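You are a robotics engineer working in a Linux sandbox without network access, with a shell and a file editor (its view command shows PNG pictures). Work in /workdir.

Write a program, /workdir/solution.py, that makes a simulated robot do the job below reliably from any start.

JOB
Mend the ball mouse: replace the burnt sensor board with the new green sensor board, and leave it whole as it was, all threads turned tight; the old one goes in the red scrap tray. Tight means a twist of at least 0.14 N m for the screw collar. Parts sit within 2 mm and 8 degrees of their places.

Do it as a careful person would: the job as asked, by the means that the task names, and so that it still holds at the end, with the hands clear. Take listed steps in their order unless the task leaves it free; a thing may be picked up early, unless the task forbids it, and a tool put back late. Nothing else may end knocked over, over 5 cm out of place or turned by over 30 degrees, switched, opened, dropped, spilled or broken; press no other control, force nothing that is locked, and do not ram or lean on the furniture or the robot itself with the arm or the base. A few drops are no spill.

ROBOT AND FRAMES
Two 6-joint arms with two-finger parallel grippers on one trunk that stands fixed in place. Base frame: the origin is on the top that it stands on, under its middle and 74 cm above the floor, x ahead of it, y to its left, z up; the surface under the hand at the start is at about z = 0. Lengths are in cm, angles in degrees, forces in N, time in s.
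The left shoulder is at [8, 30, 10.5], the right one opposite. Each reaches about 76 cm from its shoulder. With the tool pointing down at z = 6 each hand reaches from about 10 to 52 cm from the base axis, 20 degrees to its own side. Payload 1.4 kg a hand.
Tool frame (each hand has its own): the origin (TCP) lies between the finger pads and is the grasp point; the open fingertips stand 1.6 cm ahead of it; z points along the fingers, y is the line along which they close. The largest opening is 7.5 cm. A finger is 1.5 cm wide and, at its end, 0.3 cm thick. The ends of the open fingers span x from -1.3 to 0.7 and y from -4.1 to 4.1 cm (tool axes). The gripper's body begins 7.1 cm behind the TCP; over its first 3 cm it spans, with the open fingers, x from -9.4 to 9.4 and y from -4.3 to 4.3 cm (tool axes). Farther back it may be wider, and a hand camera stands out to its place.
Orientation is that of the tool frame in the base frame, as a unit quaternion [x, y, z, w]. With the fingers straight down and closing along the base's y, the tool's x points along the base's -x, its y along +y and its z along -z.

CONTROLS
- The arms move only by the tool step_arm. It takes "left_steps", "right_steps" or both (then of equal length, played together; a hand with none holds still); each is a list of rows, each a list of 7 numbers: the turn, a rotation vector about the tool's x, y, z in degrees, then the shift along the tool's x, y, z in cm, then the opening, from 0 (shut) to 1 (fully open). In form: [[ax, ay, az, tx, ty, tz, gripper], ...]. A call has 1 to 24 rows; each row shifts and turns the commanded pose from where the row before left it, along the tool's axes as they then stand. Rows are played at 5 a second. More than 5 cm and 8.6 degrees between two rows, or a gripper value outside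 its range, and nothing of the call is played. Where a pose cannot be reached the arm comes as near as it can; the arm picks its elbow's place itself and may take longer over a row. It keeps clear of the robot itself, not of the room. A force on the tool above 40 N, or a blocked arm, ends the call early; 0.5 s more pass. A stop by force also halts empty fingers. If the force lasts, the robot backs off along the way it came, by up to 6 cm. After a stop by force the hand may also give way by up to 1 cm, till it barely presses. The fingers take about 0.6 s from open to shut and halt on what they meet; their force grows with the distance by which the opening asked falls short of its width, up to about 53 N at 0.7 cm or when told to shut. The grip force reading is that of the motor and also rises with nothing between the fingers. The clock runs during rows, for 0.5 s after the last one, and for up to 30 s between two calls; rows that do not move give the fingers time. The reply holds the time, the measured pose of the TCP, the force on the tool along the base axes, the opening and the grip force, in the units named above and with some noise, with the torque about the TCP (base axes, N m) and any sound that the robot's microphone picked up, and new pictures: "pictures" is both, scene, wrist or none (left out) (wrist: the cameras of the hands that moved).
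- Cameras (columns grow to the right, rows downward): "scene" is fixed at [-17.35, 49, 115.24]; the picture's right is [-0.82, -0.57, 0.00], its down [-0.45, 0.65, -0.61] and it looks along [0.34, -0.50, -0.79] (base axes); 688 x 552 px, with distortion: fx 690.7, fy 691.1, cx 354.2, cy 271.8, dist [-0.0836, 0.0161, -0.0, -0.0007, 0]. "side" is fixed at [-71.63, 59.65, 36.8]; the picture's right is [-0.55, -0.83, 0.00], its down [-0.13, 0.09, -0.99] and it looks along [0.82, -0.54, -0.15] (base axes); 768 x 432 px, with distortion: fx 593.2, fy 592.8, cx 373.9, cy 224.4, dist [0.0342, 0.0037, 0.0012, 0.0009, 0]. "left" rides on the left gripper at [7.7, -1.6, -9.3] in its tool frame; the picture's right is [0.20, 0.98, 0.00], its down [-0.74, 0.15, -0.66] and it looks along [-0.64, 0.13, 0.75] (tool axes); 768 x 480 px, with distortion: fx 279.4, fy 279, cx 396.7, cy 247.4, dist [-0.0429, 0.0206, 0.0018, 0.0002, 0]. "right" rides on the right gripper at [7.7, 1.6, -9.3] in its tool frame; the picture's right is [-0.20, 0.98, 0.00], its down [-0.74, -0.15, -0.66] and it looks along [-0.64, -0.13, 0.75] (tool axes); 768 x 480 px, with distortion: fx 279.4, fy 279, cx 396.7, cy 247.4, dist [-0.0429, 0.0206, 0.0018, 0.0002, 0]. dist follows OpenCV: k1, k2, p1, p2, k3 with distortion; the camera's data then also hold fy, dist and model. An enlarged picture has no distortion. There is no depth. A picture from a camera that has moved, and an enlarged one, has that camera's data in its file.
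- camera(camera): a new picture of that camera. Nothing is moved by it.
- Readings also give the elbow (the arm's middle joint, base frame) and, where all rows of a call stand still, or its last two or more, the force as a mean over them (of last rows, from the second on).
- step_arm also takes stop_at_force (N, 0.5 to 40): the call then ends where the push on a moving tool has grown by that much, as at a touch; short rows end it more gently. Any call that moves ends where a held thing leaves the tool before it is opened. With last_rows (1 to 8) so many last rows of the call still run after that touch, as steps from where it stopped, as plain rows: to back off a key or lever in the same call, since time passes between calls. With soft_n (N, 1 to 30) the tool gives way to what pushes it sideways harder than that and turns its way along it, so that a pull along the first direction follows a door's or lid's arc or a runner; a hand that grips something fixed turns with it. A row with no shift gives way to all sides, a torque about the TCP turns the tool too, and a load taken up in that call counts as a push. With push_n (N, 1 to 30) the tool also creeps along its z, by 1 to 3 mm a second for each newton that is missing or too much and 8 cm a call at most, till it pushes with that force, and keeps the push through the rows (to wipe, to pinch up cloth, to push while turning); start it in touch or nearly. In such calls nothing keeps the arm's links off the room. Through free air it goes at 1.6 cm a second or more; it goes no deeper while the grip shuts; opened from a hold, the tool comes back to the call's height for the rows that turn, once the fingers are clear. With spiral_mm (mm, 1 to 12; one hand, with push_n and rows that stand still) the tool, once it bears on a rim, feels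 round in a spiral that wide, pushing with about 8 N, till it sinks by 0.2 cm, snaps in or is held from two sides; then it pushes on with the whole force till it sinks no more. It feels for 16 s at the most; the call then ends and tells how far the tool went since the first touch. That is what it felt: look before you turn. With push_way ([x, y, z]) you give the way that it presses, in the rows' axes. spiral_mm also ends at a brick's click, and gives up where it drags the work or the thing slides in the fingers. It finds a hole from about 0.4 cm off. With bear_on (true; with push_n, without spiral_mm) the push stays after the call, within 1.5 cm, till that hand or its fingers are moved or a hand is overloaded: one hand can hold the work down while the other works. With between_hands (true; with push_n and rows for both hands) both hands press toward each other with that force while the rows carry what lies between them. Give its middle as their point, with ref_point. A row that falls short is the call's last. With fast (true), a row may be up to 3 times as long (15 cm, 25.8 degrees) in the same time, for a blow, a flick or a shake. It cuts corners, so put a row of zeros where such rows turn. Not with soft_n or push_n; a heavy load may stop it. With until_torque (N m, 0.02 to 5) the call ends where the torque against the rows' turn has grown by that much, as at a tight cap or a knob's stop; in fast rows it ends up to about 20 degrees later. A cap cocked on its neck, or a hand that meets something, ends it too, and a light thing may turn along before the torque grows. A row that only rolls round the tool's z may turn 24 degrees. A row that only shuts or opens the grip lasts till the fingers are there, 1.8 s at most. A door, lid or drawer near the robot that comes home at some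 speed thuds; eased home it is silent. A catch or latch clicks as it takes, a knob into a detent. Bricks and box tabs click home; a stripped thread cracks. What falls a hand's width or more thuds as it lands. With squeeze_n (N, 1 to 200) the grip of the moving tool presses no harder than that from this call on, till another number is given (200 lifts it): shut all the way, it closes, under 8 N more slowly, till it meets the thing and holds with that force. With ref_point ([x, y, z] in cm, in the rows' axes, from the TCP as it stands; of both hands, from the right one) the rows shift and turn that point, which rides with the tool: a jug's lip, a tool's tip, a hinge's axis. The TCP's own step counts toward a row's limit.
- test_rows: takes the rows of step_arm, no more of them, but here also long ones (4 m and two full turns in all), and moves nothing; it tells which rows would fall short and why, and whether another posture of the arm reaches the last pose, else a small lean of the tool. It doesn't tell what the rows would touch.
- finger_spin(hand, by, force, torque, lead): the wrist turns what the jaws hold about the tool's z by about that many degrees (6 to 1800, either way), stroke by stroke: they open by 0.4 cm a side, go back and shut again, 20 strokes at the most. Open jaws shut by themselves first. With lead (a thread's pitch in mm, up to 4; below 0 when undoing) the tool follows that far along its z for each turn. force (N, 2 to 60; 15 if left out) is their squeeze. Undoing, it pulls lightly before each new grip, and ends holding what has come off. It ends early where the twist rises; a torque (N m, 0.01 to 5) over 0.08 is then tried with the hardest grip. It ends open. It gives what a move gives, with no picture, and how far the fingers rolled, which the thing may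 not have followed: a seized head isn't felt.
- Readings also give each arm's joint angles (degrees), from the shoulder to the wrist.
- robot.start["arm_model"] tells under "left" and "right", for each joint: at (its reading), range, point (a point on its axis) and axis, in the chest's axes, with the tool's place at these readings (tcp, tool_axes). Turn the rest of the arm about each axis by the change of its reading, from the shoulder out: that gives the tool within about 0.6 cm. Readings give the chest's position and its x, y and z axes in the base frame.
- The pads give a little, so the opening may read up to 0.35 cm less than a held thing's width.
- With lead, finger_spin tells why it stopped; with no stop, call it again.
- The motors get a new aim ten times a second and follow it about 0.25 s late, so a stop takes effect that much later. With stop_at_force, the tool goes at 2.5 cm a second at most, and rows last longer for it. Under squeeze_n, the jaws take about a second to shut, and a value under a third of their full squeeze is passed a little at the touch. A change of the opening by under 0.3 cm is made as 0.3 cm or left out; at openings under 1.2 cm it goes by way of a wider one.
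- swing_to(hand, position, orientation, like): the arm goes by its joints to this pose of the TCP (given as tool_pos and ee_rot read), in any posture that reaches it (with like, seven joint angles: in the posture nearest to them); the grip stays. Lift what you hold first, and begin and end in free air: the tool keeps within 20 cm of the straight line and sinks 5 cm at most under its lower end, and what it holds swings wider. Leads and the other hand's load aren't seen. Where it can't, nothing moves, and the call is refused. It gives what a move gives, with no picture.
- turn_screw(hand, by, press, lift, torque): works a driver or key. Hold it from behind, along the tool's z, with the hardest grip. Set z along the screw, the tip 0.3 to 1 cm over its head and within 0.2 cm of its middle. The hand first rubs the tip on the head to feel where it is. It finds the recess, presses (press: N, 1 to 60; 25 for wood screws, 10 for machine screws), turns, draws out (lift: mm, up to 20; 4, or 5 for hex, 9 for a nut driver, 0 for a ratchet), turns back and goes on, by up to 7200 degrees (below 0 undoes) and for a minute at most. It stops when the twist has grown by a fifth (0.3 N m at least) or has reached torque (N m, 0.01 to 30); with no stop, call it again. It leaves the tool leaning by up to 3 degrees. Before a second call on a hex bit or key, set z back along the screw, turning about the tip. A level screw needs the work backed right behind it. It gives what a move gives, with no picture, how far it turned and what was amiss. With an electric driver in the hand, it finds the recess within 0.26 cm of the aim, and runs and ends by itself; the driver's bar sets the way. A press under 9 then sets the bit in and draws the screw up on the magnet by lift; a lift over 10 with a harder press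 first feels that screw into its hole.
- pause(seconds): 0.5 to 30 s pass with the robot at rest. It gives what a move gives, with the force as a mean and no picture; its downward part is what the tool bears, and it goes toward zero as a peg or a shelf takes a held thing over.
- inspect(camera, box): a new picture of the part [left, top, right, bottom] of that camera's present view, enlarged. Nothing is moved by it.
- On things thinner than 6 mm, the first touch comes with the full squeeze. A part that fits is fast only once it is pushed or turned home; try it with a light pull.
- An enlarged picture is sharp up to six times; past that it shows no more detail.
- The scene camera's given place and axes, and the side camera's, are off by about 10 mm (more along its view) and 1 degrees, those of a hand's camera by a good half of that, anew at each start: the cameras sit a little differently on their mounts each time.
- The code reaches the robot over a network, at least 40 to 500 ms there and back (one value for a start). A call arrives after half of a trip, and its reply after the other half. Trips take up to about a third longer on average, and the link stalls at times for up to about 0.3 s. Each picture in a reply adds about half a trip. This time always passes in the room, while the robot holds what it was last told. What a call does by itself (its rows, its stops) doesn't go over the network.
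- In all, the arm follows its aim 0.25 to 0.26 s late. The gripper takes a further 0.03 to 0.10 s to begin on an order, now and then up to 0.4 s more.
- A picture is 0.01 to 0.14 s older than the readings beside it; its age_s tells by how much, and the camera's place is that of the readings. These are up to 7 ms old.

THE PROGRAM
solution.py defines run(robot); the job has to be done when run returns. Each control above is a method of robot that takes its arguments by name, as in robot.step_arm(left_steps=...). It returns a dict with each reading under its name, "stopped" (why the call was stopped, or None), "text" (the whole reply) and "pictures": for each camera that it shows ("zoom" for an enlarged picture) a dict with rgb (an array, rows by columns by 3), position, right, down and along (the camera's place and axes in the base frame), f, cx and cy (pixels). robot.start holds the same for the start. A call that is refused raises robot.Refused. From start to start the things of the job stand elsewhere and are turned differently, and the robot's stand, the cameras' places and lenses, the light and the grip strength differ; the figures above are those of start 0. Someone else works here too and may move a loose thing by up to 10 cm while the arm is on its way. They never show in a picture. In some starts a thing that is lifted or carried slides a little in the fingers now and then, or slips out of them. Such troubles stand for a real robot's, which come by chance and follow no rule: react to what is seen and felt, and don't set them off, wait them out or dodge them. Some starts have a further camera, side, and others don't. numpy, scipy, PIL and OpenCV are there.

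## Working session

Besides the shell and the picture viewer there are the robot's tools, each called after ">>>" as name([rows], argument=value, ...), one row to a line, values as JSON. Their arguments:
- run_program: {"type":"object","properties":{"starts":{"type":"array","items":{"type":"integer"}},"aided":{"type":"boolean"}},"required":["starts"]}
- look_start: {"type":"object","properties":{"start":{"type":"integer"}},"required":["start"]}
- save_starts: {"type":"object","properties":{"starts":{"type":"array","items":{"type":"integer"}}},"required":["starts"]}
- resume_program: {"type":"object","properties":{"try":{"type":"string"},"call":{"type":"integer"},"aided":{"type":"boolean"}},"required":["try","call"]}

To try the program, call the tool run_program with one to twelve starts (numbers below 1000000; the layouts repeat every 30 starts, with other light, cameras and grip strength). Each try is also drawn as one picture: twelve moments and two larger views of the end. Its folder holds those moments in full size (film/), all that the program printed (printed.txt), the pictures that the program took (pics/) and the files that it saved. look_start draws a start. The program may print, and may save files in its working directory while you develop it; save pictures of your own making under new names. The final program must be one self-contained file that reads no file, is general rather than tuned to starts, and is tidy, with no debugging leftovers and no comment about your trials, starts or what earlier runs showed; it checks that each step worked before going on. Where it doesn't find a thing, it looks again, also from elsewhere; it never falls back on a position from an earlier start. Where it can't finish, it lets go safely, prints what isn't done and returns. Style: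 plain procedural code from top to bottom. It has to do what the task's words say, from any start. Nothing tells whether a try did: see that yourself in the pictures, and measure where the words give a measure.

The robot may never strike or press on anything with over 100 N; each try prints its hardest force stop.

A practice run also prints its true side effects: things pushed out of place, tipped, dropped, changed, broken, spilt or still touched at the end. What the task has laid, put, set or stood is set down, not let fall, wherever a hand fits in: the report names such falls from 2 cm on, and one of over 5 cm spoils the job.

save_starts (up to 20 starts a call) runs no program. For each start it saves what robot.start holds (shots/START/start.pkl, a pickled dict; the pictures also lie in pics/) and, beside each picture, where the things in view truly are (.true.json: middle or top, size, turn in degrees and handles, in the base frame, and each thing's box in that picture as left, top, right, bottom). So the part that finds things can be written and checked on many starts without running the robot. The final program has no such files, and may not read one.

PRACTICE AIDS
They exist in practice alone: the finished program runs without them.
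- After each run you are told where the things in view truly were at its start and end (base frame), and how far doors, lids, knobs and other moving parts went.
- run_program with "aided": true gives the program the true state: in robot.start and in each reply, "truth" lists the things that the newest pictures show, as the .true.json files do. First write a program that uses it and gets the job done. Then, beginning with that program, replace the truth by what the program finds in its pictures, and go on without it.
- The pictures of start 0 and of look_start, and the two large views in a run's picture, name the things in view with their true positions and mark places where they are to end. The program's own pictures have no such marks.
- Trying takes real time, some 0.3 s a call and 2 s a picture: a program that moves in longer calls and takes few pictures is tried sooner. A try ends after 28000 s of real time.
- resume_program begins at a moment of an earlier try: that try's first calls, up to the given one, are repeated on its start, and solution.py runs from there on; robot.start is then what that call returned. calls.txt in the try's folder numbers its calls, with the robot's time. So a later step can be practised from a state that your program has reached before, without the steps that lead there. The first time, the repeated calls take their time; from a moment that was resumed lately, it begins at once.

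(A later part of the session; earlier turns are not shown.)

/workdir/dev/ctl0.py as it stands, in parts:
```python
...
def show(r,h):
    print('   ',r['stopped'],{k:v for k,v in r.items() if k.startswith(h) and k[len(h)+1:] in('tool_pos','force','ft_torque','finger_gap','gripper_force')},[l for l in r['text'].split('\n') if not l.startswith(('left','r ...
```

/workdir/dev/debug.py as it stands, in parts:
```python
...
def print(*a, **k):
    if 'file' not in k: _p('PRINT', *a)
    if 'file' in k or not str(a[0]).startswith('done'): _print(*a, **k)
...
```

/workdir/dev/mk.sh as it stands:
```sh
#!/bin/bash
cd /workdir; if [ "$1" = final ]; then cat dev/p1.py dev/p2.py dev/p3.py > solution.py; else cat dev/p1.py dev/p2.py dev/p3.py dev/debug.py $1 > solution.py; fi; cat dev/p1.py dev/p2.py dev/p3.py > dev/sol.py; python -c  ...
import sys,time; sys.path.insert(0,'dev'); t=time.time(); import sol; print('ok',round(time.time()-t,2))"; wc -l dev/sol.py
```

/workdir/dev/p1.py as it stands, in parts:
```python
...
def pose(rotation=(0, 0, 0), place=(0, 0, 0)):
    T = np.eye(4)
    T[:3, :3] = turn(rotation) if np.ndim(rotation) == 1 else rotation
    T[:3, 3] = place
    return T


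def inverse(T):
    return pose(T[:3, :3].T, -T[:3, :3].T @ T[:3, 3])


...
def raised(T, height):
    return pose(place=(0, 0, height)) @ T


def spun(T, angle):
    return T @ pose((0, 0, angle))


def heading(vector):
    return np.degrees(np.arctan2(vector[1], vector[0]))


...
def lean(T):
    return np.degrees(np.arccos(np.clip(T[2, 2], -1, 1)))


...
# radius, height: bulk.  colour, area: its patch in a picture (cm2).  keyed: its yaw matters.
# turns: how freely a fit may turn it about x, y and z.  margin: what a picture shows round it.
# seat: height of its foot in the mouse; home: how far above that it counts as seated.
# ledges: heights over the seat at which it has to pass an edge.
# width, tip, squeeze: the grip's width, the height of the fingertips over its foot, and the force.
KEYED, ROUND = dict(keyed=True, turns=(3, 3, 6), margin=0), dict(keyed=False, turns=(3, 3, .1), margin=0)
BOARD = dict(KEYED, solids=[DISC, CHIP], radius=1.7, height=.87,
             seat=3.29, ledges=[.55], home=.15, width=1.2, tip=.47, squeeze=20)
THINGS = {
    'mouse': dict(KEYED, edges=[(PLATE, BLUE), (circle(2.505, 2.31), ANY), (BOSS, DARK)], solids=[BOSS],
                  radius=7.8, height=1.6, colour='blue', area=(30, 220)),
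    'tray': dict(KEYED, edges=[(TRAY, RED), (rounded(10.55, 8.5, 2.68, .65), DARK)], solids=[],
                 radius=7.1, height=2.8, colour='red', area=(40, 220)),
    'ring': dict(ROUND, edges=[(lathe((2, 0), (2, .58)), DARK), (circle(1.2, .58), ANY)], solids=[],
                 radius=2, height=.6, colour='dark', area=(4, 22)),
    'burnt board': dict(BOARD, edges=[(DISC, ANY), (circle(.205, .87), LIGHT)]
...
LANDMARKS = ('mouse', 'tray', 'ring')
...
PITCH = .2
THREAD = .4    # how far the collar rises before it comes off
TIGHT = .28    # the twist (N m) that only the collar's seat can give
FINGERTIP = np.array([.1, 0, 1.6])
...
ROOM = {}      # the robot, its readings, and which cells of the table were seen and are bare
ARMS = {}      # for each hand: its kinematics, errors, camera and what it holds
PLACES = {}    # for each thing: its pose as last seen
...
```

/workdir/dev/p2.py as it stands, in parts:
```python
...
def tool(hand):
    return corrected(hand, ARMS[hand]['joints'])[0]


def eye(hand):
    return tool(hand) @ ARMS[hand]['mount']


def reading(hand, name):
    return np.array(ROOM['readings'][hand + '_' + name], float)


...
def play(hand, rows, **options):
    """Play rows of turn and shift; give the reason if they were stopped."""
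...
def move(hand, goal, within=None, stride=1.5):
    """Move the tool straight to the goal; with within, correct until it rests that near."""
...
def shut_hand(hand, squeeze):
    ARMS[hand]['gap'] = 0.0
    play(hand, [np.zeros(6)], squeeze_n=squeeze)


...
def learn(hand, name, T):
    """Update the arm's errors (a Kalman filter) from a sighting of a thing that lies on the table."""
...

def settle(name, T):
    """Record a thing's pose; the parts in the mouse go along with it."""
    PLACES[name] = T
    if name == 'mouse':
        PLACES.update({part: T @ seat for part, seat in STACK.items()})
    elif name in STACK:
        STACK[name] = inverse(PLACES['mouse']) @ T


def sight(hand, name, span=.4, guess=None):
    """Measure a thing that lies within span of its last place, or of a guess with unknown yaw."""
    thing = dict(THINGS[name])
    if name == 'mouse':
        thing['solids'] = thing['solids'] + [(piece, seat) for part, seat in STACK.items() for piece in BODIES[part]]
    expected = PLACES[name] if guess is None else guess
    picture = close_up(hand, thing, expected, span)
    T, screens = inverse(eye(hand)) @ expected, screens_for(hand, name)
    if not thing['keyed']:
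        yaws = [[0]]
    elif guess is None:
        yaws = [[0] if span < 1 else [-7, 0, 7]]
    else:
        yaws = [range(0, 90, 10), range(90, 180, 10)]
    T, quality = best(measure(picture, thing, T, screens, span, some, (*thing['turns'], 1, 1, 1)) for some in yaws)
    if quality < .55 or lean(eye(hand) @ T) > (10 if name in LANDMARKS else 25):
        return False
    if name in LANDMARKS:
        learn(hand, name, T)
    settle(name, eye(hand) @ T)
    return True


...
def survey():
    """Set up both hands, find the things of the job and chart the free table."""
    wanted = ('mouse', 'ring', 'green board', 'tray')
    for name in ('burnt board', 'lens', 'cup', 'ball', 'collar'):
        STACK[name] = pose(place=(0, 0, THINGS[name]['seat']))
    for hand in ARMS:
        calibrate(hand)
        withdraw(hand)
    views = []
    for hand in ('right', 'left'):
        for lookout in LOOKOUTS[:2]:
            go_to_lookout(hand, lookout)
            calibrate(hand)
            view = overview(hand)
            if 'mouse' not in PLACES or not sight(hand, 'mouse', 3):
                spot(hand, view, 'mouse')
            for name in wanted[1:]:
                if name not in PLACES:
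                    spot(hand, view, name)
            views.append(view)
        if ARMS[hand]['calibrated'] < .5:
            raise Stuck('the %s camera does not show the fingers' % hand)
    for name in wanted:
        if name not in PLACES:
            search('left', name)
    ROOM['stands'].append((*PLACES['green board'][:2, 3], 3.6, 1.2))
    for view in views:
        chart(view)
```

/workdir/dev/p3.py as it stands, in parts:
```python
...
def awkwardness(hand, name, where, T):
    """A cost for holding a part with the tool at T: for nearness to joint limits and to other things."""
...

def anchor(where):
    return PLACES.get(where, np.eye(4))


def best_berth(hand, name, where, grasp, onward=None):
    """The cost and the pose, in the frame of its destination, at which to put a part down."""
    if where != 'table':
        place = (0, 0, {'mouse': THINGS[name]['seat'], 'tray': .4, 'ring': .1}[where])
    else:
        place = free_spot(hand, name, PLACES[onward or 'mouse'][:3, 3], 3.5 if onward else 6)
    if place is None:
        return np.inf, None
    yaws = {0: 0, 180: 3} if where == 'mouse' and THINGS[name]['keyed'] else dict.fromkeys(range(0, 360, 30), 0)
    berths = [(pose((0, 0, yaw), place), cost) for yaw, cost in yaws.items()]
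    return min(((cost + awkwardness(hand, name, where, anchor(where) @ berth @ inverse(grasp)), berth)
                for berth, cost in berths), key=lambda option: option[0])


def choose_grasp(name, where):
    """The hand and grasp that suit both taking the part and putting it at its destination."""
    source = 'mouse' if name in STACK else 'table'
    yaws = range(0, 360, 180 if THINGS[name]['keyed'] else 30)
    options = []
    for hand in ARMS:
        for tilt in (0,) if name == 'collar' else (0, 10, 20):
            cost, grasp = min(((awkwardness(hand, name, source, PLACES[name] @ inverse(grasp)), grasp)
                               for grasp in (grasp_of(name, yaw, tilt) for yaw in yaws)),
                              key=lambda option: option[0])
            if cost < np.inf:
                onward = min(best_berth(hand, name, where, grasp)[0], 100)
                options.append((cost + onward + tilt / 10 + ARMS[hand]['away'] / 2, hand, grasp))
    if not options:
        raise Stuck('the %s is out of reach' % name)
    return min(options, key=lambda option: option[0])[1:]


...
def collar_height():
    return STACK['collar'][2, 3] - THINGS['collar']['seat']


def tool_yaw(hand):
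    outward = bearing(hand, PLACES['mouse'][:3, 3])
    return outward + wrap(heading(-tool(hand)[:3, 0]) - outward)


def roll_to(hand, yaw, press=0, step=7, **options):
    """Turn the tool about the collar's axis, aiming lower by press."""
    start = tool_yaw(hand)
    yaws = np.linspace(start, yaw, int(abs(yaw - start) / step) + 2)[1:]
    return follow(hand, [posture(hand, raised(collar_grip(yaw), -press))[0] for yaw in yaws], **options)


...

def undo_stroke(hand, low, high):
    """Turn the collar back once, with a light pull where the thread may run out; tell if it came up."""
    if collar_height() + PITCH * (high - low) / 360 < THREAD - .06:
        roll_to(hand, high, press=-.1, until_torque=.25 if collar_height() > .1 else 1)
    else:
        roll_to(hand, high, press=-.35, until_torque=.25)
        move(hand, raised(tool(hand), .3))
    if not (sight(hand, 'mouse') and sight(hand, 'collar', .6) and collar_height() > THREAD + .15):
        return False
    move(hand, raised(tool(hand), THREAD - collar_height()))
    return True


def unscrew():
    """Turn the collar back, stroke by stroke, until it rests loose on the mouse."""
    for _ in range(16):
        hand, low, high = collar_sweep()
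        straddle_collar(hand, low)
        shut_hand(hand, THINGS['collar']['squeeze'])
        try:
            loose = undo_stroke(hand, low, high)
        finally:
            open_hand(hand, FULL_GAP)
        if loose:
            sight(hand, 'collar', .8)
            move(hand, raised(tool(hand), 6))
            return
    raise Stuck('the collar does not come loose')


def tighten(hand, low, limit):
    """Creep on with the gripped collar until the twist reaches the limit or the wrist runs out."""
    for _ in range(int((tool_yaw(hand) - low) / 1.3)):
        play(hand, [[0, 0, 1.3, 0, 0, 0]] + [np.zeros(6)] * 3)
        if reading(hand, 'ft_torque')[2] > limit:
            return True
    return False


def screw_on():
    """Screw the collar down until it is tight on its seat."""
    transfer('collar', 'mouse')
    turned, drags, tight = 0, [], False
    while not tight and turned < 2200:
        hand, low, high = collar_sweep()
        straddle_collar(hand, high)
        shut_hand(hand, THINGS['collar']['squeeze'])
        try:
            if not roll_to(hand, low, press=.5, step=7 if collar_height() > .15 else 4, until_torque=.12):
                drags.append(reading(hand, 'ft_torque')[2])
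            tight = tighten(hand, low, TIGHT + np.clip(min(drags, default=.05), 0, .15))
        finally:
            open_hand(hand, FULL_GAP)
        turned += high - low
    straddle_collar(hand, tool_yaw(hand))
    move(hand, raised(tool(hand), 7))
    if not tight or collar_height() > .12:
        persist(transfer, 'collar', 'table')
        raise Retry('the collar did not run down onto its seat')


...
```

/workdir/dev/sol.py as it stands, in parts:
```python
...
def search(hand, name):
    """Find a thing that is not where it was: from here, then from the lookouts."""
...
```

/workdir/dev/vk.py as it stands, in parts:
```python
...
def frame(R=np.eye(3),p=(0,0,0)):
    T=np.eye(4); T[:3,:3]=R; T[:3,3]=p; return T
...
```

```bash
cd /workdir; cat > dev/col.sh <<'EOF'
#!/bin/bash
# compact view of the collar strokes
grep -E "COLLAR|rolled|TIGHTEN T|PRINT once|sight .* collar 0.6|DONE collar" /workdir/runs/$1/dbg.txt | sed -E 's/stopped in row ([0-9]+) \([a-z]+ hand\): (the [a-z]+ [a-z]+).*measured one/STOP \1 \2/; s/sight [a-z]+ collar 0.6/  after/; s/yaw -?0.0 lean//' | cut -c1-130
EOF
chmod +x dev/col.sh; for s in 38 37; do echo == $s; dev/col.sh 020_start$s; done
```

```text
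== 38
[37 49s] COLLAR 0.004 yaw -146 mouse yaw 89.2
[40 60s] rolled None to 42.9 [-0.42 -0.1  -0.12] [ 0.7  0.  -0.3]
[42 60s]   after True q 0.89 [-0.   -0.01  1.79]  0.1 in mouse
[52 76s] COLLAR 0.118 yaw -145 mouse yaw 91.6
[55 87s] rolled None to 44.5 [ 0.01  0.05 -0.07] [ 1.7 -2.  -0.1]
[57 87s]   after True q 0.83 [-0.    0.    1.87]  0.0 in mouse
[69 106s] COLLAR 0.191 yaw -145 mouse yaw 91.6
[72 117s] rolled None to 45.2 [ 0.04  0.12 -0.09] [ 3.  -2.7  0.4]
[74 117s]   after True q 0.84 [-0.01 -0.02  1.97]  0.1 in mouse
[83 132s] COLLAR 0.329 yaw -144 mouse yaw 92.6
[86 143s] rolled None to 45.3 [ 0.04  0.04 -0.04] [ 3.2 -3.5  1.2]
[89 144s]   after True q 0.86 [ 0.01 -0.02  2.2 ]  1.1 in mouse
[101 163s] COLLAR 0.457 yaw -144 mouse yaw 92.9
[104 174s] rolled STOP 4 the torque grew to 34.1 [ 0.07  0.03 -0.04] [-1.8  3.1 -2.2]
[107 175s]   after True q 0.83 [-0.   -0.    2.06] yaw 0.1 lean 0.1 in mouse
[117 192s] COLLAR 0.437 yaw -144 mouse yaw 98.7
[119 197s] rolled STOP 4 the torque grew to -134.1 [ 0.02 -0.1   0.02] [ 0.4 -0.5  0.8]
[122 198s]   after True q 0.75 [0.04 0.02 2.12]  0.3 in mouse
[132 209s] COLLAR 0.415 yaw -145 mouse yaw 106.0
[135 220s] rolled None to 44.6 [ 0.01 -0.04 -0.04] [-2.9  2.4 -0.5]
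[138 221s]   after True q 0.85 [0.13 0.07 2.5 ]  0.9 in mouse
[193 292s] DONE collar table
[594 800s]   after True q 0.93 [16.03  7.41  0.45] yaw -120.1 lean 0.2
[649 861s] DONE collar mouse
[662 876s] COLLAR 0.417 yaw 45 mouse yaw 107.6
[665 887s] rolled None to -144.9 [0.26 0.07 0.07] [ 1.2 -2.9  3.4]
[673 899s] COLLAR 0.305 yaw 45 mouse yaw 107.6
[676 913s] rolled None to -144.9 [0.18 0.29 0.07] [ 2.2 -4.   4.3]
[685 927s] COLLAR 0.199 yaw 45 mouse yaw 107.6
[688 940s] rolled None to -144.5 [0.24 0.26 0.04] [ 1.8 -2.2  4.4]
[696 953s] COLLAR 0.091 yaw 45 mouse yaw 107.6
[699 971s] rolled STOP 12 the torque grew to -91.9 [ 0.09  0.17 -0.06] [ 0.5  1.2 -0.4]
[712 994s] TIGHTEN True limit 0.32 yaw -105.5 [0.11 0.01 0.48]
[719 1000s] COLLAR 0.010 yaw -108 mouse yaw 107.3
== 37
[39 50s] COLLAR 0.002 yaw -132 mouse yaw 87.5
[42 60s] rolled None to 58.4 [ 0.45  0.42 -0.09] [ 5.5 -1.6  0.4]
[44 60s]   after True q 0.83 [ 0.   -0.    1.75]  0.2 in mouse
[51 73s] COLLAR 0.114 yaw -130 mouse yaw 87.8
[54 84s] rolled None to 60.0 [ 0.27  0.43 -0.1 ] [0.5 2.  0.2]
[56 84s]   after True q 0.83 [-0.01  0.    1.87]  0.2 in mouse
[65 98s] COLLAR 0.214 yaw -130 mouse yaw 88.3
[68 110s] rolled None to 60.1 [ 0.56  0.53 -0.08] [ 6.6 -4.4 -0.7]
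[70 110s]   after True q 0.82 [-0.01 -0.02  1.97]  0.2 in mouse
[81 127s] COLLAR 0.325 yaw -130 mouse yaw 87.9
[84 138s] rolled None to 60.1 [ 0.02  0.07 -0.05] [ 3.4 -0.9  0.3]
[87 139s]   after True q 0.91 [-0.08  0.27  2.38] yaw -0.1 lean 0.6 in mouse
[148 213s] DONE collar table
[546 693s]   after True q 0.92 [17.91  1.36  0.24] yaw 90.0 lean 0.6
[609 760s] DONE collar mouse
[622 780s] COLLAR 0.412 yaw 58 mouse yaw 87.0
[625 794s] rolled None to -132.0 [0.06 0.2  0.05] [-2.6  2.7  1.4]
[633 806s] COLLAR 0.311 yaw 57 mouse yaw 87.1
[636 820s] rolled None to -132.0 [-0.08  0.14  0.07] [ 1.6 -0.6  2.8]
[643 831s] COLLAR 0.205 yaw 58 mouse yaw 87.1
[646 843s] rolled None to -132.3 [-0.03 -0.13  0.06] [-2.4  0.8  2.3]
[653 854s] COLLAR 0.110 yaw 58 mouse yaw 87.2
[656 869s] rolled STOP 13 the torque grew to -83.3 [ 0.09  0.23 -0.11] [0.9 0.9 0.4]
[667 888s] TIGHTEN True limit 0.33 yaw -94.3 [0.17 0.32 0.45]
[674 894s] COLLAR 0.027 yaw -97 mouse yaw 86.6
```

```bash
cd /workdir && for s in 31 32 33 35 36 39 40 42 43 44; do echo -n "$s: "; awk '/DONE collar table/{exit} /COLLAR/{printf " | %s(%s)", $4, $NF} /STOPPED/{printf " STOP"} /collar 0.6/{match($0,/\[[^]]*\] yaw/); split(substr($0,RSTART+1,RLENGTH-6),a," "); printf " -> %.2f", a[3]-1.65}' runs/020_start$s/dbg.txt; echo; done; for s in 31 32 33 35 36 37 38 39 40 42 43 44; do echo -n "$s: "; grep -h "TIGHTEN T" runs/020_start$s/dbg.txt | cut -d' ' -f5- | tr '\n' ' '; grep COLLAR runs/020_start$s/dbg.txt | tail -1 | cut -d' ' -f4; done; grep -c "False q" runs/020_start*/dbg.txt | tr '\n' ' '
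```

```text
31:  | -0.005(95.8) -> 0.11 | 0.092(95.7) -> 0.20 | 0.213(95.3) -> 0.32 | 0.326(95.0) -> 0.46 | 0.406(94.9) -> 0.61
32:  | 0.013(88.5) -> 0.12 | 0.108(89.0) -> 0.22 | 0.226(89.1) -> 0.34 | 0.358(89.2) -> 0.81
33:  | 0.010(88.6) -> 0.08 | 0.112(90.0) -> 0.22 | 0.230(90.5) -> 0.32 | 0.360(90.5) -> 0.58
35:  | -0.009(90.5) -> 0.10 | 0.098(92.1) -> 0.21 | 0.211(92.4) -> 0.31 | 0.299(92.2) -> 0.52 | 0.409(94.4) -> 0.53 | 0.413(94.4) -> 0.49 | 0.409(94.5) -> 0.42 | 0.409(94.5) -> 0.46 | 0.409(94.5) -> 0.56
36:  | 0.000(89.8) -> 0.09 | 0.109(90.2) -> 0.22 | 0.207(90.3) -> 0.32 | 0.328(90.2) -> 0.66
39:  | 0.005(93.2) -> 0.11 | 0.111(92.7) -> 0.22 | 0.216(92.6) -> 0.32 | 0.331(92.1) -> 0.48 | 0.401(91.6) -> 0.49 | 0.413(90.9) -> 0.46 | 0.415(90.3) STOP -> 0.40 | 0.410(90.8) -> 0.59
40:  | 0.000(91.6) -> 0.12 | 0.118(90.6) -> 0.23 | 0.229(90.8) -> 0.32 | 0.327(90.7) -> 0.60
42:  | 0.004(88.9) -> 0.10 | 0.109(89.1) -> 0.21 | 0.199(89.3) -> 0.31 | 0.351(89.3) -> 0.46 | 0.371(89.4) -> 0.44 | 0.409(89.6) -> 0.99
43:  | 0.010(85.3) -> 0.12 | 0.122(88.4) -> 0.23 | 0.236(89.1) -> 0.33 | 0.341(89.7) -> 0.73
44:  | 0.005(96.8) -> 0.12 | 0.093(96.3) -> 0.22 | 0.212(97.0) -> 0.29 | 0.328(96.1) -> 0.92
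31: limit 0.35 yaw -3.6 [-0.27  0.06  0.41] 0.002
32: limit 0.32 yaw -110.2 [-0.11 -0.04  0.33] 0.021
33: limit 0.34 yaw -102.4 [-0.04 -0.14  0.38] 0.010
35: limit 0.31 yaw -11.8 [-0.11  0.18  0.41] 0.007
36: limit 0.33 yaw -107.3 [0.18 0.39 0.36] -0.010
37: limit 0.33 yaw -94.3 [0.17 0.32 0.45] 0.027
38: limit 0.32 yaw -105.5 [0.11 0.01 0.48] 0.010
39: limit 0.32 yaw -12.5 [0.04 0.06 0.44] -0.002
40: limit 0.31 yaw -107.7 [ 0.08 -0.14  0.38] 0.010
42: limit 0.35 yaw -106.2 [0.1  0.11 0.38] 0.005
43: limit 0.29 yaw -112.4 [0.25 0.36 0.44] 0.010
44: limit 0.30 yaw -103.4 [0.2  0.54 0.31] -0.002
runs/020_start31/dbg.txt:2 runs/020_start32/dbg.txt:0 runs/020_start33/dbg.txt:1 runs/020_start35/dbg.txt:1 runs/020_start36/dbg.txt:1 runs/020_start37/dbg.txt:1 runs/020_start38/dbg.txt:1 runs/020_start39/dbg.txt:1 runs/020_start40/dbg.txt:1 runs/020_start42/dbg.txt:2 runs/020_start43/dbg.txt:1 runs/020_start44/dbg.txt:3 
```

```bash
cd /workdir && grep -h "False q" runs/020_start*/dbg.txt | cut -d' ' -f3- | sed -E 's/(left|right) //; s/ q .*//' | sort | uniq -c; for s in 31 32 33 35 36 37 38 39 40 42 43 44; do echo -n "$s: "; grep DONE runs/020_start$s/dbg.txt | awk '{n=substr($1,2); printf "%s/%s:%d ", substr($4,1,3), substr($NF,1,2), n-p; p=n}'; echo; done
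```

```text
      1 sight green board 2.5 False
     13 sight ring 2.5 False
      1 sight ring 4.0 False
31: col/ta:153 bal/ri:45 cup/ta:54 len/ta:44 bur/tr:43 gre/mo:47 len/mo:42 cup/mo:48 bal/mo:37 col/mo:59 
32: col/ta:139 bal/ri:40 cup/ta:45 len/ta:43 bur/tr:46 gre/mo:49 len/mo:45 cup/mo:59 bal/mo:34 col/mo:55 
33: col/ta:142 bal/ri:37 cup/ta:43 len/ta:39 bur/tr:50 gre/mo:51 len/mo:46 cup/mo:51 bal/mo:36 col/mo:54 
35: col/ta:212 bal/ri:45 cup/ta:46 len/ta:55 bur/tr:48 gre/mo:56 len/mo:81 cup/mo:47 bal/mo:33 col/mo:56 
36: col/ta:147 bal/ri:36 cup/ta:44 len/ta:40 bur/tr:56 gre/mo:52 len/mo:53 cup/mo:43 bal/mo:33 col/mo:57 
37: col/ta:148 bal/ri:38 cup/ta:40 len/ta:51 bur/tr:61 gre/mo:63 len/mo:46 cup/mo:52 bal/mo:40 col/mo:70 
38: col/ta:193 bal/ri:40 cup/ta:46 len/ta:58 bur/tr:56 gre/mo:58 len/mo:56 cup/mo:43 bal/mo:38 col/mo:61 
39: col/ta:194 bal/ri:37 cup/ta:44 len/ta:43 bur/tr:42 gre/mo:47 len/mo:49 cup/mo:49 bal/mo:45 col/mo:54 
40: col/ta:147 bal/ri:44 cup/ta:48 len/ta:60 bur/tr:58 gre/mo:50 len/mo:69 cup/mo:52 bal/mo:31 col/mo:52 
42: col/ta:164 bal/ri:53 cup/ta:42 len/ta:57 bur/tr:56 gre/mo:56 len/mo:43 cup/mo:54 bal/mo:36 col/mo:56 
43: col/ta:144 bal/ri:38 cup/ta:44 len/ta:63 bur/tr:46 gre/mo:56 len/mo:46 cup/mo:60 bal/mo:31 col/mo:53 
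44: col/ta:151 bal/ri:34 cup/ta:55 len/ta:44 bur/tr:59 gre/mo:40 len/mo:48 cup/mo:48 bal/mo:34 col/mo:53 
```

```bash
cd /workdir && grep -B8 -A8 "ring 4.0" runs/020_start42/dbg.txt | cut -c1-150; grep "ring" runs/020_start42/dbg.txt | head -3 | cut -c1-150; echo; awk '/DONE green board/{f=1} /DONE lens mouse/{f=0} f' runs/020_start35/dbg.txt | grep -vE "sight .* mouse" | cut -c1-110 | awk 'NR<14 || NR%2==0'
```

```text
[184 193s] held ball True q 0.80 [ 0.66 -0.1   2.39] up [ 0. -0.] gap 3.28
[185 193s] sight left mouse 0.4 True q 1.00 [32.24 -0.61  0.  ] yaw 89.7 lean 0.0
[188 195s] sight left mouse 0.4 True q 1.00 [32.27 -0.54  0.02] yaw 89.6 lean 0.1
[188 195s]   offset [-0.12  0.05  0.81] F [ 0.3 -1.8 -0.7]
[189 195s] sight left mouse 0.4 True q 1.00 [32.26 -0.55  0.01] yaw 89.5 lean 0.1
[191 196s] held ball True q 0.77 [ 0.41 -0.06  2.61] up [ 0. -0.] gap 3.28
[193 202s] travel left [36.96 15.4  10.66] goal [36.95 15.39  7.54]
[194 202s] sight left ring 2.5 False q 0.31 
[195 202s] sight left ring 4.0 False q 0.41 
[198 204s] sight left ring 2.5 True q 0.96 [30.78 19.43  0.14] yaw -0.1 lean 1.0
[198 204s] SEARCHED ring [30.78 19.43  0.14] yaw -0.1 lean 1.0 False
[198 204s] PRINT once more: the ring was not at its place
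[199 204s] held ball True q 0.82 [ 0.3  -0.02  2.71] up [ 0. -0.] gap 3.28
[200 210s] travel left [30.69 19.57  5.83] goal [30.74 19.64  5.86]
[201 210s] sight left ring 2.5 True q 0.97 [30.68 19.23  0.31] yaw 0.6 lean 0.8
[203 210s] sight left ring 0.6 True q 0.99 [30.61 19.24  0.23] yaw 0.8 lean 1.0
[204 210s] held ball True q 0.95 [ 0.36 -0.04  2.67] up [ 0. -0.] gap 3.28
[9 6s] sight right ring 2.5 True q 0.66 [36.45 15.63  1.94] yaw 0.3 lean 4.8
[164 176s] GRASP ball ring left tilt 0 yaw 59
[194 202s] sight left ring 2.5 False q 0.31 

[462 467s] DONE green board mouse
[462 467s] PRINT done: fit the green board
[462 467s] GRASP lens mouse right tilt 0 yaw -90
[466 478s] travel right [ 25.12 -26.11   9.06] goal [ 25.02 -26.06   5.38]
[467 478s] sight right lens 2.5 True q 0.95 [ 25.08 -26.13  -0.31] yaw -91.9 lean 2.5
[469 480s] sight right lens 0.6 True q 0.95 [ 25.12 -26.05  -0.22] yaw -90.7 lean 1.0
[471 481s] sight right lens 0.4 True q 0.92 [ 25.14 -26.04  -0.22] yaw -90.4 lean 1.4
[472 482s] shut 1.89 17.6 F [-1.2 -0.6  0.9]
[473 482s] held lens True q 0.95 [0.1  0.   1.95] up [-0.51 -0.56] gap 1.89
[475 483s] held lens True q 1.00 [0.12 0.01 1.93] up [-0.29 -0.78] gap 1.89
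[477 490s] travel right [31.31 -4.63  8.27] goal [31.29 -4.54  8.06]
[481 491s] held lens True q 1.00 [0.15 0.01 1.88] up [-0.04 -0.25] gap 1.89
[484 493s] held lens True q 1.00 [0.15 0.01 1.88] up [-0.01 -0.27] gap 1.89
[485 493s]   offset [0.03 0.12 1.18] F [2.2 4.4 1.8]
[487 494s]   offset [0.01 0.14 0.99] F [0.3 1.1 0.7]
[490 496s]   offset [ 0.09 -0.23  0.86] F [2.8 4.7 0.7]
[492 498s]   offset [ 0.14 -0.19  0.77] F [0.5 2.3 1.9]
[494 499s]   offset [ 0.12 -0.2   0.69] F [-0.3  0.3  2.8]
[496 499s] held lens True q 1.00 [0.15 0.01 1.88] up [ 0.07 -0.39] gap 1.89
[500 502s]   offset [-0.07 -0.03  1.14] F [ 1.7  0.6 -0.5]
[502 502s]   offset [0.04 0.02 1.04] F [ 1.5  2.1 -0.7]
[504 504s]   offset [-0.01  0.07  1.  ] F [-2.  -1.3 -0.8]
[507 506s]   offset [ 0.05 -0.17  0.71] F [-4.1 -4.8 -1.8]
[509 507s]   offset [ 0.08 -0.15  0.71] F [0.2 1.3 4.3]
[511 508s]   offset [ 0.05 -0.16  0.71] F [3.2 5.2 4.5]
[513 508s] held lens True q 1.00 [0.15 0.01 1.88] up [ 0.04 -0.4 ] gap 1.89
[517 511s]   offset [-0.02  0.    1.07] F [2.2 3.1 0.1]
[519 512s]   offset [-0.17  0.03  0.85] F [2.1 4.1 0.1]
[523 514s]   offset [ 0.09 -0.04  1.1 ] F [-3.1 -3.7 -0.8]
[525 515s]   offset [0.11 0.03 1.05] F [-2.2 -1.5 -1.1]
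[527 516s]   offset [0.06 0.06 0.86] F [ 0.9  1.2 -0.5]
[530 518s]   offset [-0.06 -0.18  0.76] F [-0.5  0.5  1.2]
[532 519s]   offset [-0.06 -0.04  0.25] F [0.1 0.4 0.5]
[534 520s]   offset [-0.01 -0.13  0.07] F [-0.4 -0.2 -0.1]
[536 521s]   offset [-0.02 -0.15  0.  ] F [1.1 1.8 3.9]
[538 521s] held lens True q 1.00 [0.13 0.01 1.9 ] up [ 0.09 -0.46] gap 1.89
[540 523s] let go [30.96 -4.16  3.42] yaw 94.4 lean 0.1
```

```bash
cd /workdir && for s in 39 40; do grep -E "GRASP green|green board 2.5|let go" runs/020_start$s/dbg.txt | cut -c1-120 | sed -n '1,2p;7,10p'; done; echo; python - <<'EOF'
import re,glob,collections,numpy as np
Q=collections.defaultdict(list)
for f in glob.glob('/workdir/runs/020_start*/dbg.txt'):
    for l in open(f):
        m=re.search(r'sight \w+ ([a-z ]+) ([\d.]+) (True|False) q ([\d.]+)',l)
        if m: Q[m.group(1),'far' if float(m.group(2))>2 else 'near'].append(float(m.group(4)))
        m=re.search(r'held ([a-z ]+) (True|False) q ([\d.]+)',l)
        if m: Q[m.group(1),'held'].append(float(m.group(3)))
for k in sorted(Q): print(k,len(Q[k]),np.sort(Q[k])[[0,1,2,len(Q[k])//10,len(Q[k])//2]] if k!=('ring','far') else np.sort(Q[k])[10:20])
EOF
```

```text
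[15 12s] sight right green board 2.5 True q 0.83 [35.22 19.98  0.73] yaw 80.2 lean 2.2
[192 247s] let go [ 16.1  -10.95   0.07] yaw -29.7 lean 0.5
[360 419s] GRASP green board mouse left tilt 0 yaw 80
[365 429s] sight left green board 2.5 True q 0.97 [37.62 19.06  0.93] yaw 75.4 lean 1.2
[404 464s] let go [30.84 -4.27  3.28] yaw -90.1 lean 0.4
[453 511s] let go [30.96 -3.2   3.47] yaw 91.8 lean 0.6
[16 12s] sight right green board 2.5 True q 0.82 [29.76 29.01  1.3 ] yaw 87.4 lean 1.3
[145 172s] let go [23.   40.09  0.38] yaw -0.1 lean 0.8
[357 384s] GRASP green board mouse left tilt 0 yaw 87
[362 393s] sight left green board 2.5 True q 0.95 [32.23 28.28  1.01] yaw 85.3 lean 1.2
[404 432s] let go [25.77  5.69  3.33] yaw -90.3 lean 0.5
[473 496s] let go [25.64  5.85  3.57] yaw 89.7 lean 0.7

('ball', 'far') 12 [0.92 0.97 0.97 0.97 0.99]
('ball', 'held') 73 [0.64 0.64 0.67 0.7  0.8 ]
('ball', 'near') 54 [0.79 0.82 0.84 0.87 0.94]
('burnt board', 'held') 36 [0.95 0.96 0.96 0.97 0.99]
('burnt board', 'near') 60 [0.95 0.95 0.95 0.96 0.98]
('collar', 'far') 12 [0.9  0.92 0.95 0.92 0.96]
('collar', 'held') 96 [0.75 0.76 0.76 0.78 0.86]
('collar', 'near') 283 [0.73 0.75 0.75 0.79 0.85]
('cup', 'far') 12 [0.94 0.94 0.95 0.94 0.96]
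('cup', 'held') 96 [0.75 0.79 0.8  0.83 0.91]
('cup', 'near') 87 [0.58 0.61 0.62 0.84 0.93]
('green board', 'far') 25 [0.22 0.75 0.77 0.77 0.83]
('green board', 'held') 60 [0.8  0.83 0.84 0.87 0.91]
('green board', 'near') 59 [0.67 0.7  0.71 0.74 0.86]
('lens', 'far') 12 [0.9  0.92 0.92 0.92 0.95]
('lens', 'held') 98 [0.9  0.92 0.93 0.95 0.98]
('lens', 'near') 107 [0.72 0.77 0.81 0.87 0.95]
('mouse', 'far') 192 [0.75 0.75 0.77 0.84 0.99]
('mouse', 'near') 1332 [0.78 0.83 0.83 0.96 1.  ]
('ring', 'far') 39 [0.43 0.44 0.47 0.48 0.66 0.96 0.96 0.96 0.97 0.97]
('ring', 'near') 24 [0.82 0.85 0.87 0.87 0.97]
('tray', 'far') 24 [0.64 0.74 0.8  0.8  0.91]
('tray', 'near') 24 [0.75 0.79 0.8  0.8  0.88]
```

```bash
cd /workdir && python - <<'EOF'
s=open('dev/p3.py').read()
a=s.index('def undo_stroke(')
b=s.index('def unscrew(')
s=s[:a]+'''def comes_up(hand):
    """If the gripped collar is at the end of its thread, pull lightly and tell whether it rises."""
    for pull in (0, .35, .35):
        if pull:
            move(hand, raised(tool(hand), pull))
        if not (sight(hand, 'mouse') and sight(hand, 'collar', .8)) or collar_height() < THREAD - .05:
            break
        if collar_height() > THREAD + .12:
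            move(hand, raised(tool(hand), THREAD - collar_height()))
            return True
    return False


'''+s[b:]
s=s.replace('''    """Turn the collar back, stroke by stroke, until it rests loose on the mouse."""
''','''    """Turn the collar back, stroke by stroke, pulling lightly where the thread may run out."""
''')
s=s.replace('''        shut_hand(hand, THINGS['collar']['squeeze'])
        try:
            loose = undo_stroke(hand, low, high)
''','''        ending = collar_height() + PITCH * (high - low) / 360 > THREAD - .05
        shut_hand(hand, THINGS['collar']['squeeze'])
        try:
            if ending:
                roll_to(hand, high, press=-.5, step=5, until_torque=.15)
            else:
                roll_to(hand, high, press=-.1, until_torque=.25 if collar_height() > .08 else 1)
            loose = comes_up(hand)
''')
a=s.index('def tighten(')
b=s.index('def screw_on(')
s=s[:a]+'''def tighten(hand, low, drag):
    """Creep on with the gripped collar; tell whether the twist, less the wrist's drag, shows its seat."""
    twists = []
    for _ in range(int((tool_yaw(hand) - low) / 1.3)):
        play(hand, [[0, 0, 1.3, 0, 0, 0]] + [np.zeros(6)] * 3)
        twists.append(reading(hand, 'ft_torque')[2] - drag)
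        fingers_slide = sum(twist > TIGHT - .1 for twist in twists) > 25
        if twists[-1] > TIGHT or fingers_slide:
            return True
    return False


'''+s[b:]
s=s.replace("tighten(hand, low, TIGHT + np.clip(min(drags, default=.05), 0, .15))","tighten(hand, low, np.clip(min(drags, default=.05), 0, .15))")
s=s.replace('''            cost, grasp = min(((awkwardness(hand, name, source, PLACES[name] @ inverse(grasp)), grasp)
                               for grasp in (grasp_of(name, yaw, tilt) for yaw in yaws)),
                              key=lambda option: option[0])
            if cost < np.inf:
                onward = min(best_berth(hand, name, where, grasp)[0], 100)
                options.append((cost + onward + tilt / 10 + ARMS[hand]['away'] / 2, hand, grasp))
''','''            grasps = [grasp_of(name, yaw, tilt) for yaw in yaws]
            costs = [awkwardness(hand, name, source, PLACES[name] @ inverse(grasp)) for grasp in grasps]
            for i in np.argsort(costs)[:2]:
                if costs[i] < np.inf:
                    onward = min(best_berth(hand, name, where, grasps[i])[0], 100)
                    options.append((costs[i] + onward + tilt / 10 + ARMS[hand]['away'] / 2, hand, grasps[i]))
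''')
s=s.replace("{0: 0, 180: 3}","{0: 0, 180: 20}")
open('dev/p3.py','w').write(s)

s=open('dev/p1.py').read()
s=s.replace("TIGHT = .28 ","TIGHT = .31 ")
s=s.replace("radius=2, height=.6, colour='dark', area=(4, 22)),","radius=2, height=.6, colour='dark', area=(4, 22), sure=.72),")
s=s.replace('''KEYED, ROUND = dict(keyed=True, turns=(3, 3, 6), margin=0), dict(keyed=False, turns=(3, 3, .1), margin=0)
''','''KEYED = dict(keyed=True, turns=(3, 3, 6), margin=0, sure=.55)
ROUND = dict(KEYED, keyed=False, turns=(3, 3, .1))
''')
s=s.replace('''margin: what a picture shows round it.
''','''margin: what a picture shows round it.
# sure: the share of its edges that a picture has to show.
''')
open('dev/p1.py','w').write(s)

s=open('dev/p2.py').read()
s=s.replace('''    if quality < .55 or lean(eye(hand) @ T) > (10 if name in LANDMARKS else 25):
        return False
''','''    if quality < thing['sure'] or lean(eye(hand) @ T) > (10 if name in LANDMARKS else 25):
        return False
    if thing['keyed'] and (eye(hand) @ T)[:3, 0] @ PLACES.get(name, PLACES.get('mouse', T))[:3, 0] < 0:
        T = spun(T, 180)
''')
s=s.replace("PLACES.get(name, PLACES.get('mouse', T))","PLACES.get(name, anchor('mouse'))")
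s=s.replace('''def settle(name, T):''','''def anchor(where):
    """The frame of a thing, or the base frame where there is no such thing."""
    return PLACES.get(where, np.eye(4))


def settle(name, T):''')
open('dev/p2.py','w').write(s)
s=open('dev/p3.py').read()
s=s.replace('''def anchor(where):
    return PLACES.get(where, np.eye(4))


''','')
open('dev/p3.py','w').write(s)
EOF
sed -i 's/collar 0.6/collar 0.8/g' dev/col.sh; grep -n "anchor('mouse')" -B3 -A6 dev/p2.py
```

```text
319-    T, quality = best(measure(picture, thing, T, screens, span, some, (*thing['turns'], 1, 1, 1)) for some in yaws)
320-    if quality < thing['sure'] or lean(eye(hand) @ T) > (10 if name in LANDMARKS else 25):
321-        return False
322:    if thing['keyed'] and (eye(hand) @ T)[:3, 0] @ PLACES.get(name, anchor('mouse'))[:3, 0] < 0:
323-        T = spun(T, 180)
324-    if name in LANDMARKS:
325-        learn(hand, name, T)
326-    settle(name, eye(hand) @ T)
327-    return True
328-
```

```bash
cd /workdir && python - <<'EOF'
s=open('dev/p2.py').read()
s=s.replace('''    if thing['keyed'] and (eye(hand) @ T)[:3, 0] @ PLACES.get(name, anchor('mouse'))[:3, 0] < 0:
        T = spun(T, 180)
    if name in LANDMARKS:
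        learn(hand, name, T)
    settle(name, eye(hand) @ T)
''','''    if name in LANDMARKS:
        learn(hand, name, T)
    settle(name, facing(eye(hand) @ T, PLACES.get(name, expected)))
''')
s=s.replace('''    ROOM['stands'].append(''','''    PLACES['green board'] = facing(PLACES['green board'], PLACES['mouse'])
    ROOM['stands'].append(''')
s=s.replace('''def anchor(where):
    """The frame of a thing, or the base frame where there is no such thing."""
    return PLACES.get(where, np.eye(4))


''','')
open('dev/p2.py','w').write(s)
s=open('dev/p3.py').read()
s=s.replace('''def best_berth(''','''def anchor(where):
    """The frame of a destination; the table's is the base frame."""
    return PLACES.get(where, np.eye(4))


def best_berth(''')
open('dev/p3.py','w').write(s)
s=open('dev/p1.py').read()
s=s.replace('''def heading(vector):''','''def facing(T, other):
    """The things look the same after half a turn: give the reading that is nearer to another pose."""
    return T if T[:3, 0] @ other[:3, 0] >= 0 else spun(T, 180)


def heading(vector):''')
open('dev/p1.py','w').write(s)
EOF
dev/mk.sh
```

```text
ok 0.59
1306 dev/sol.py
```

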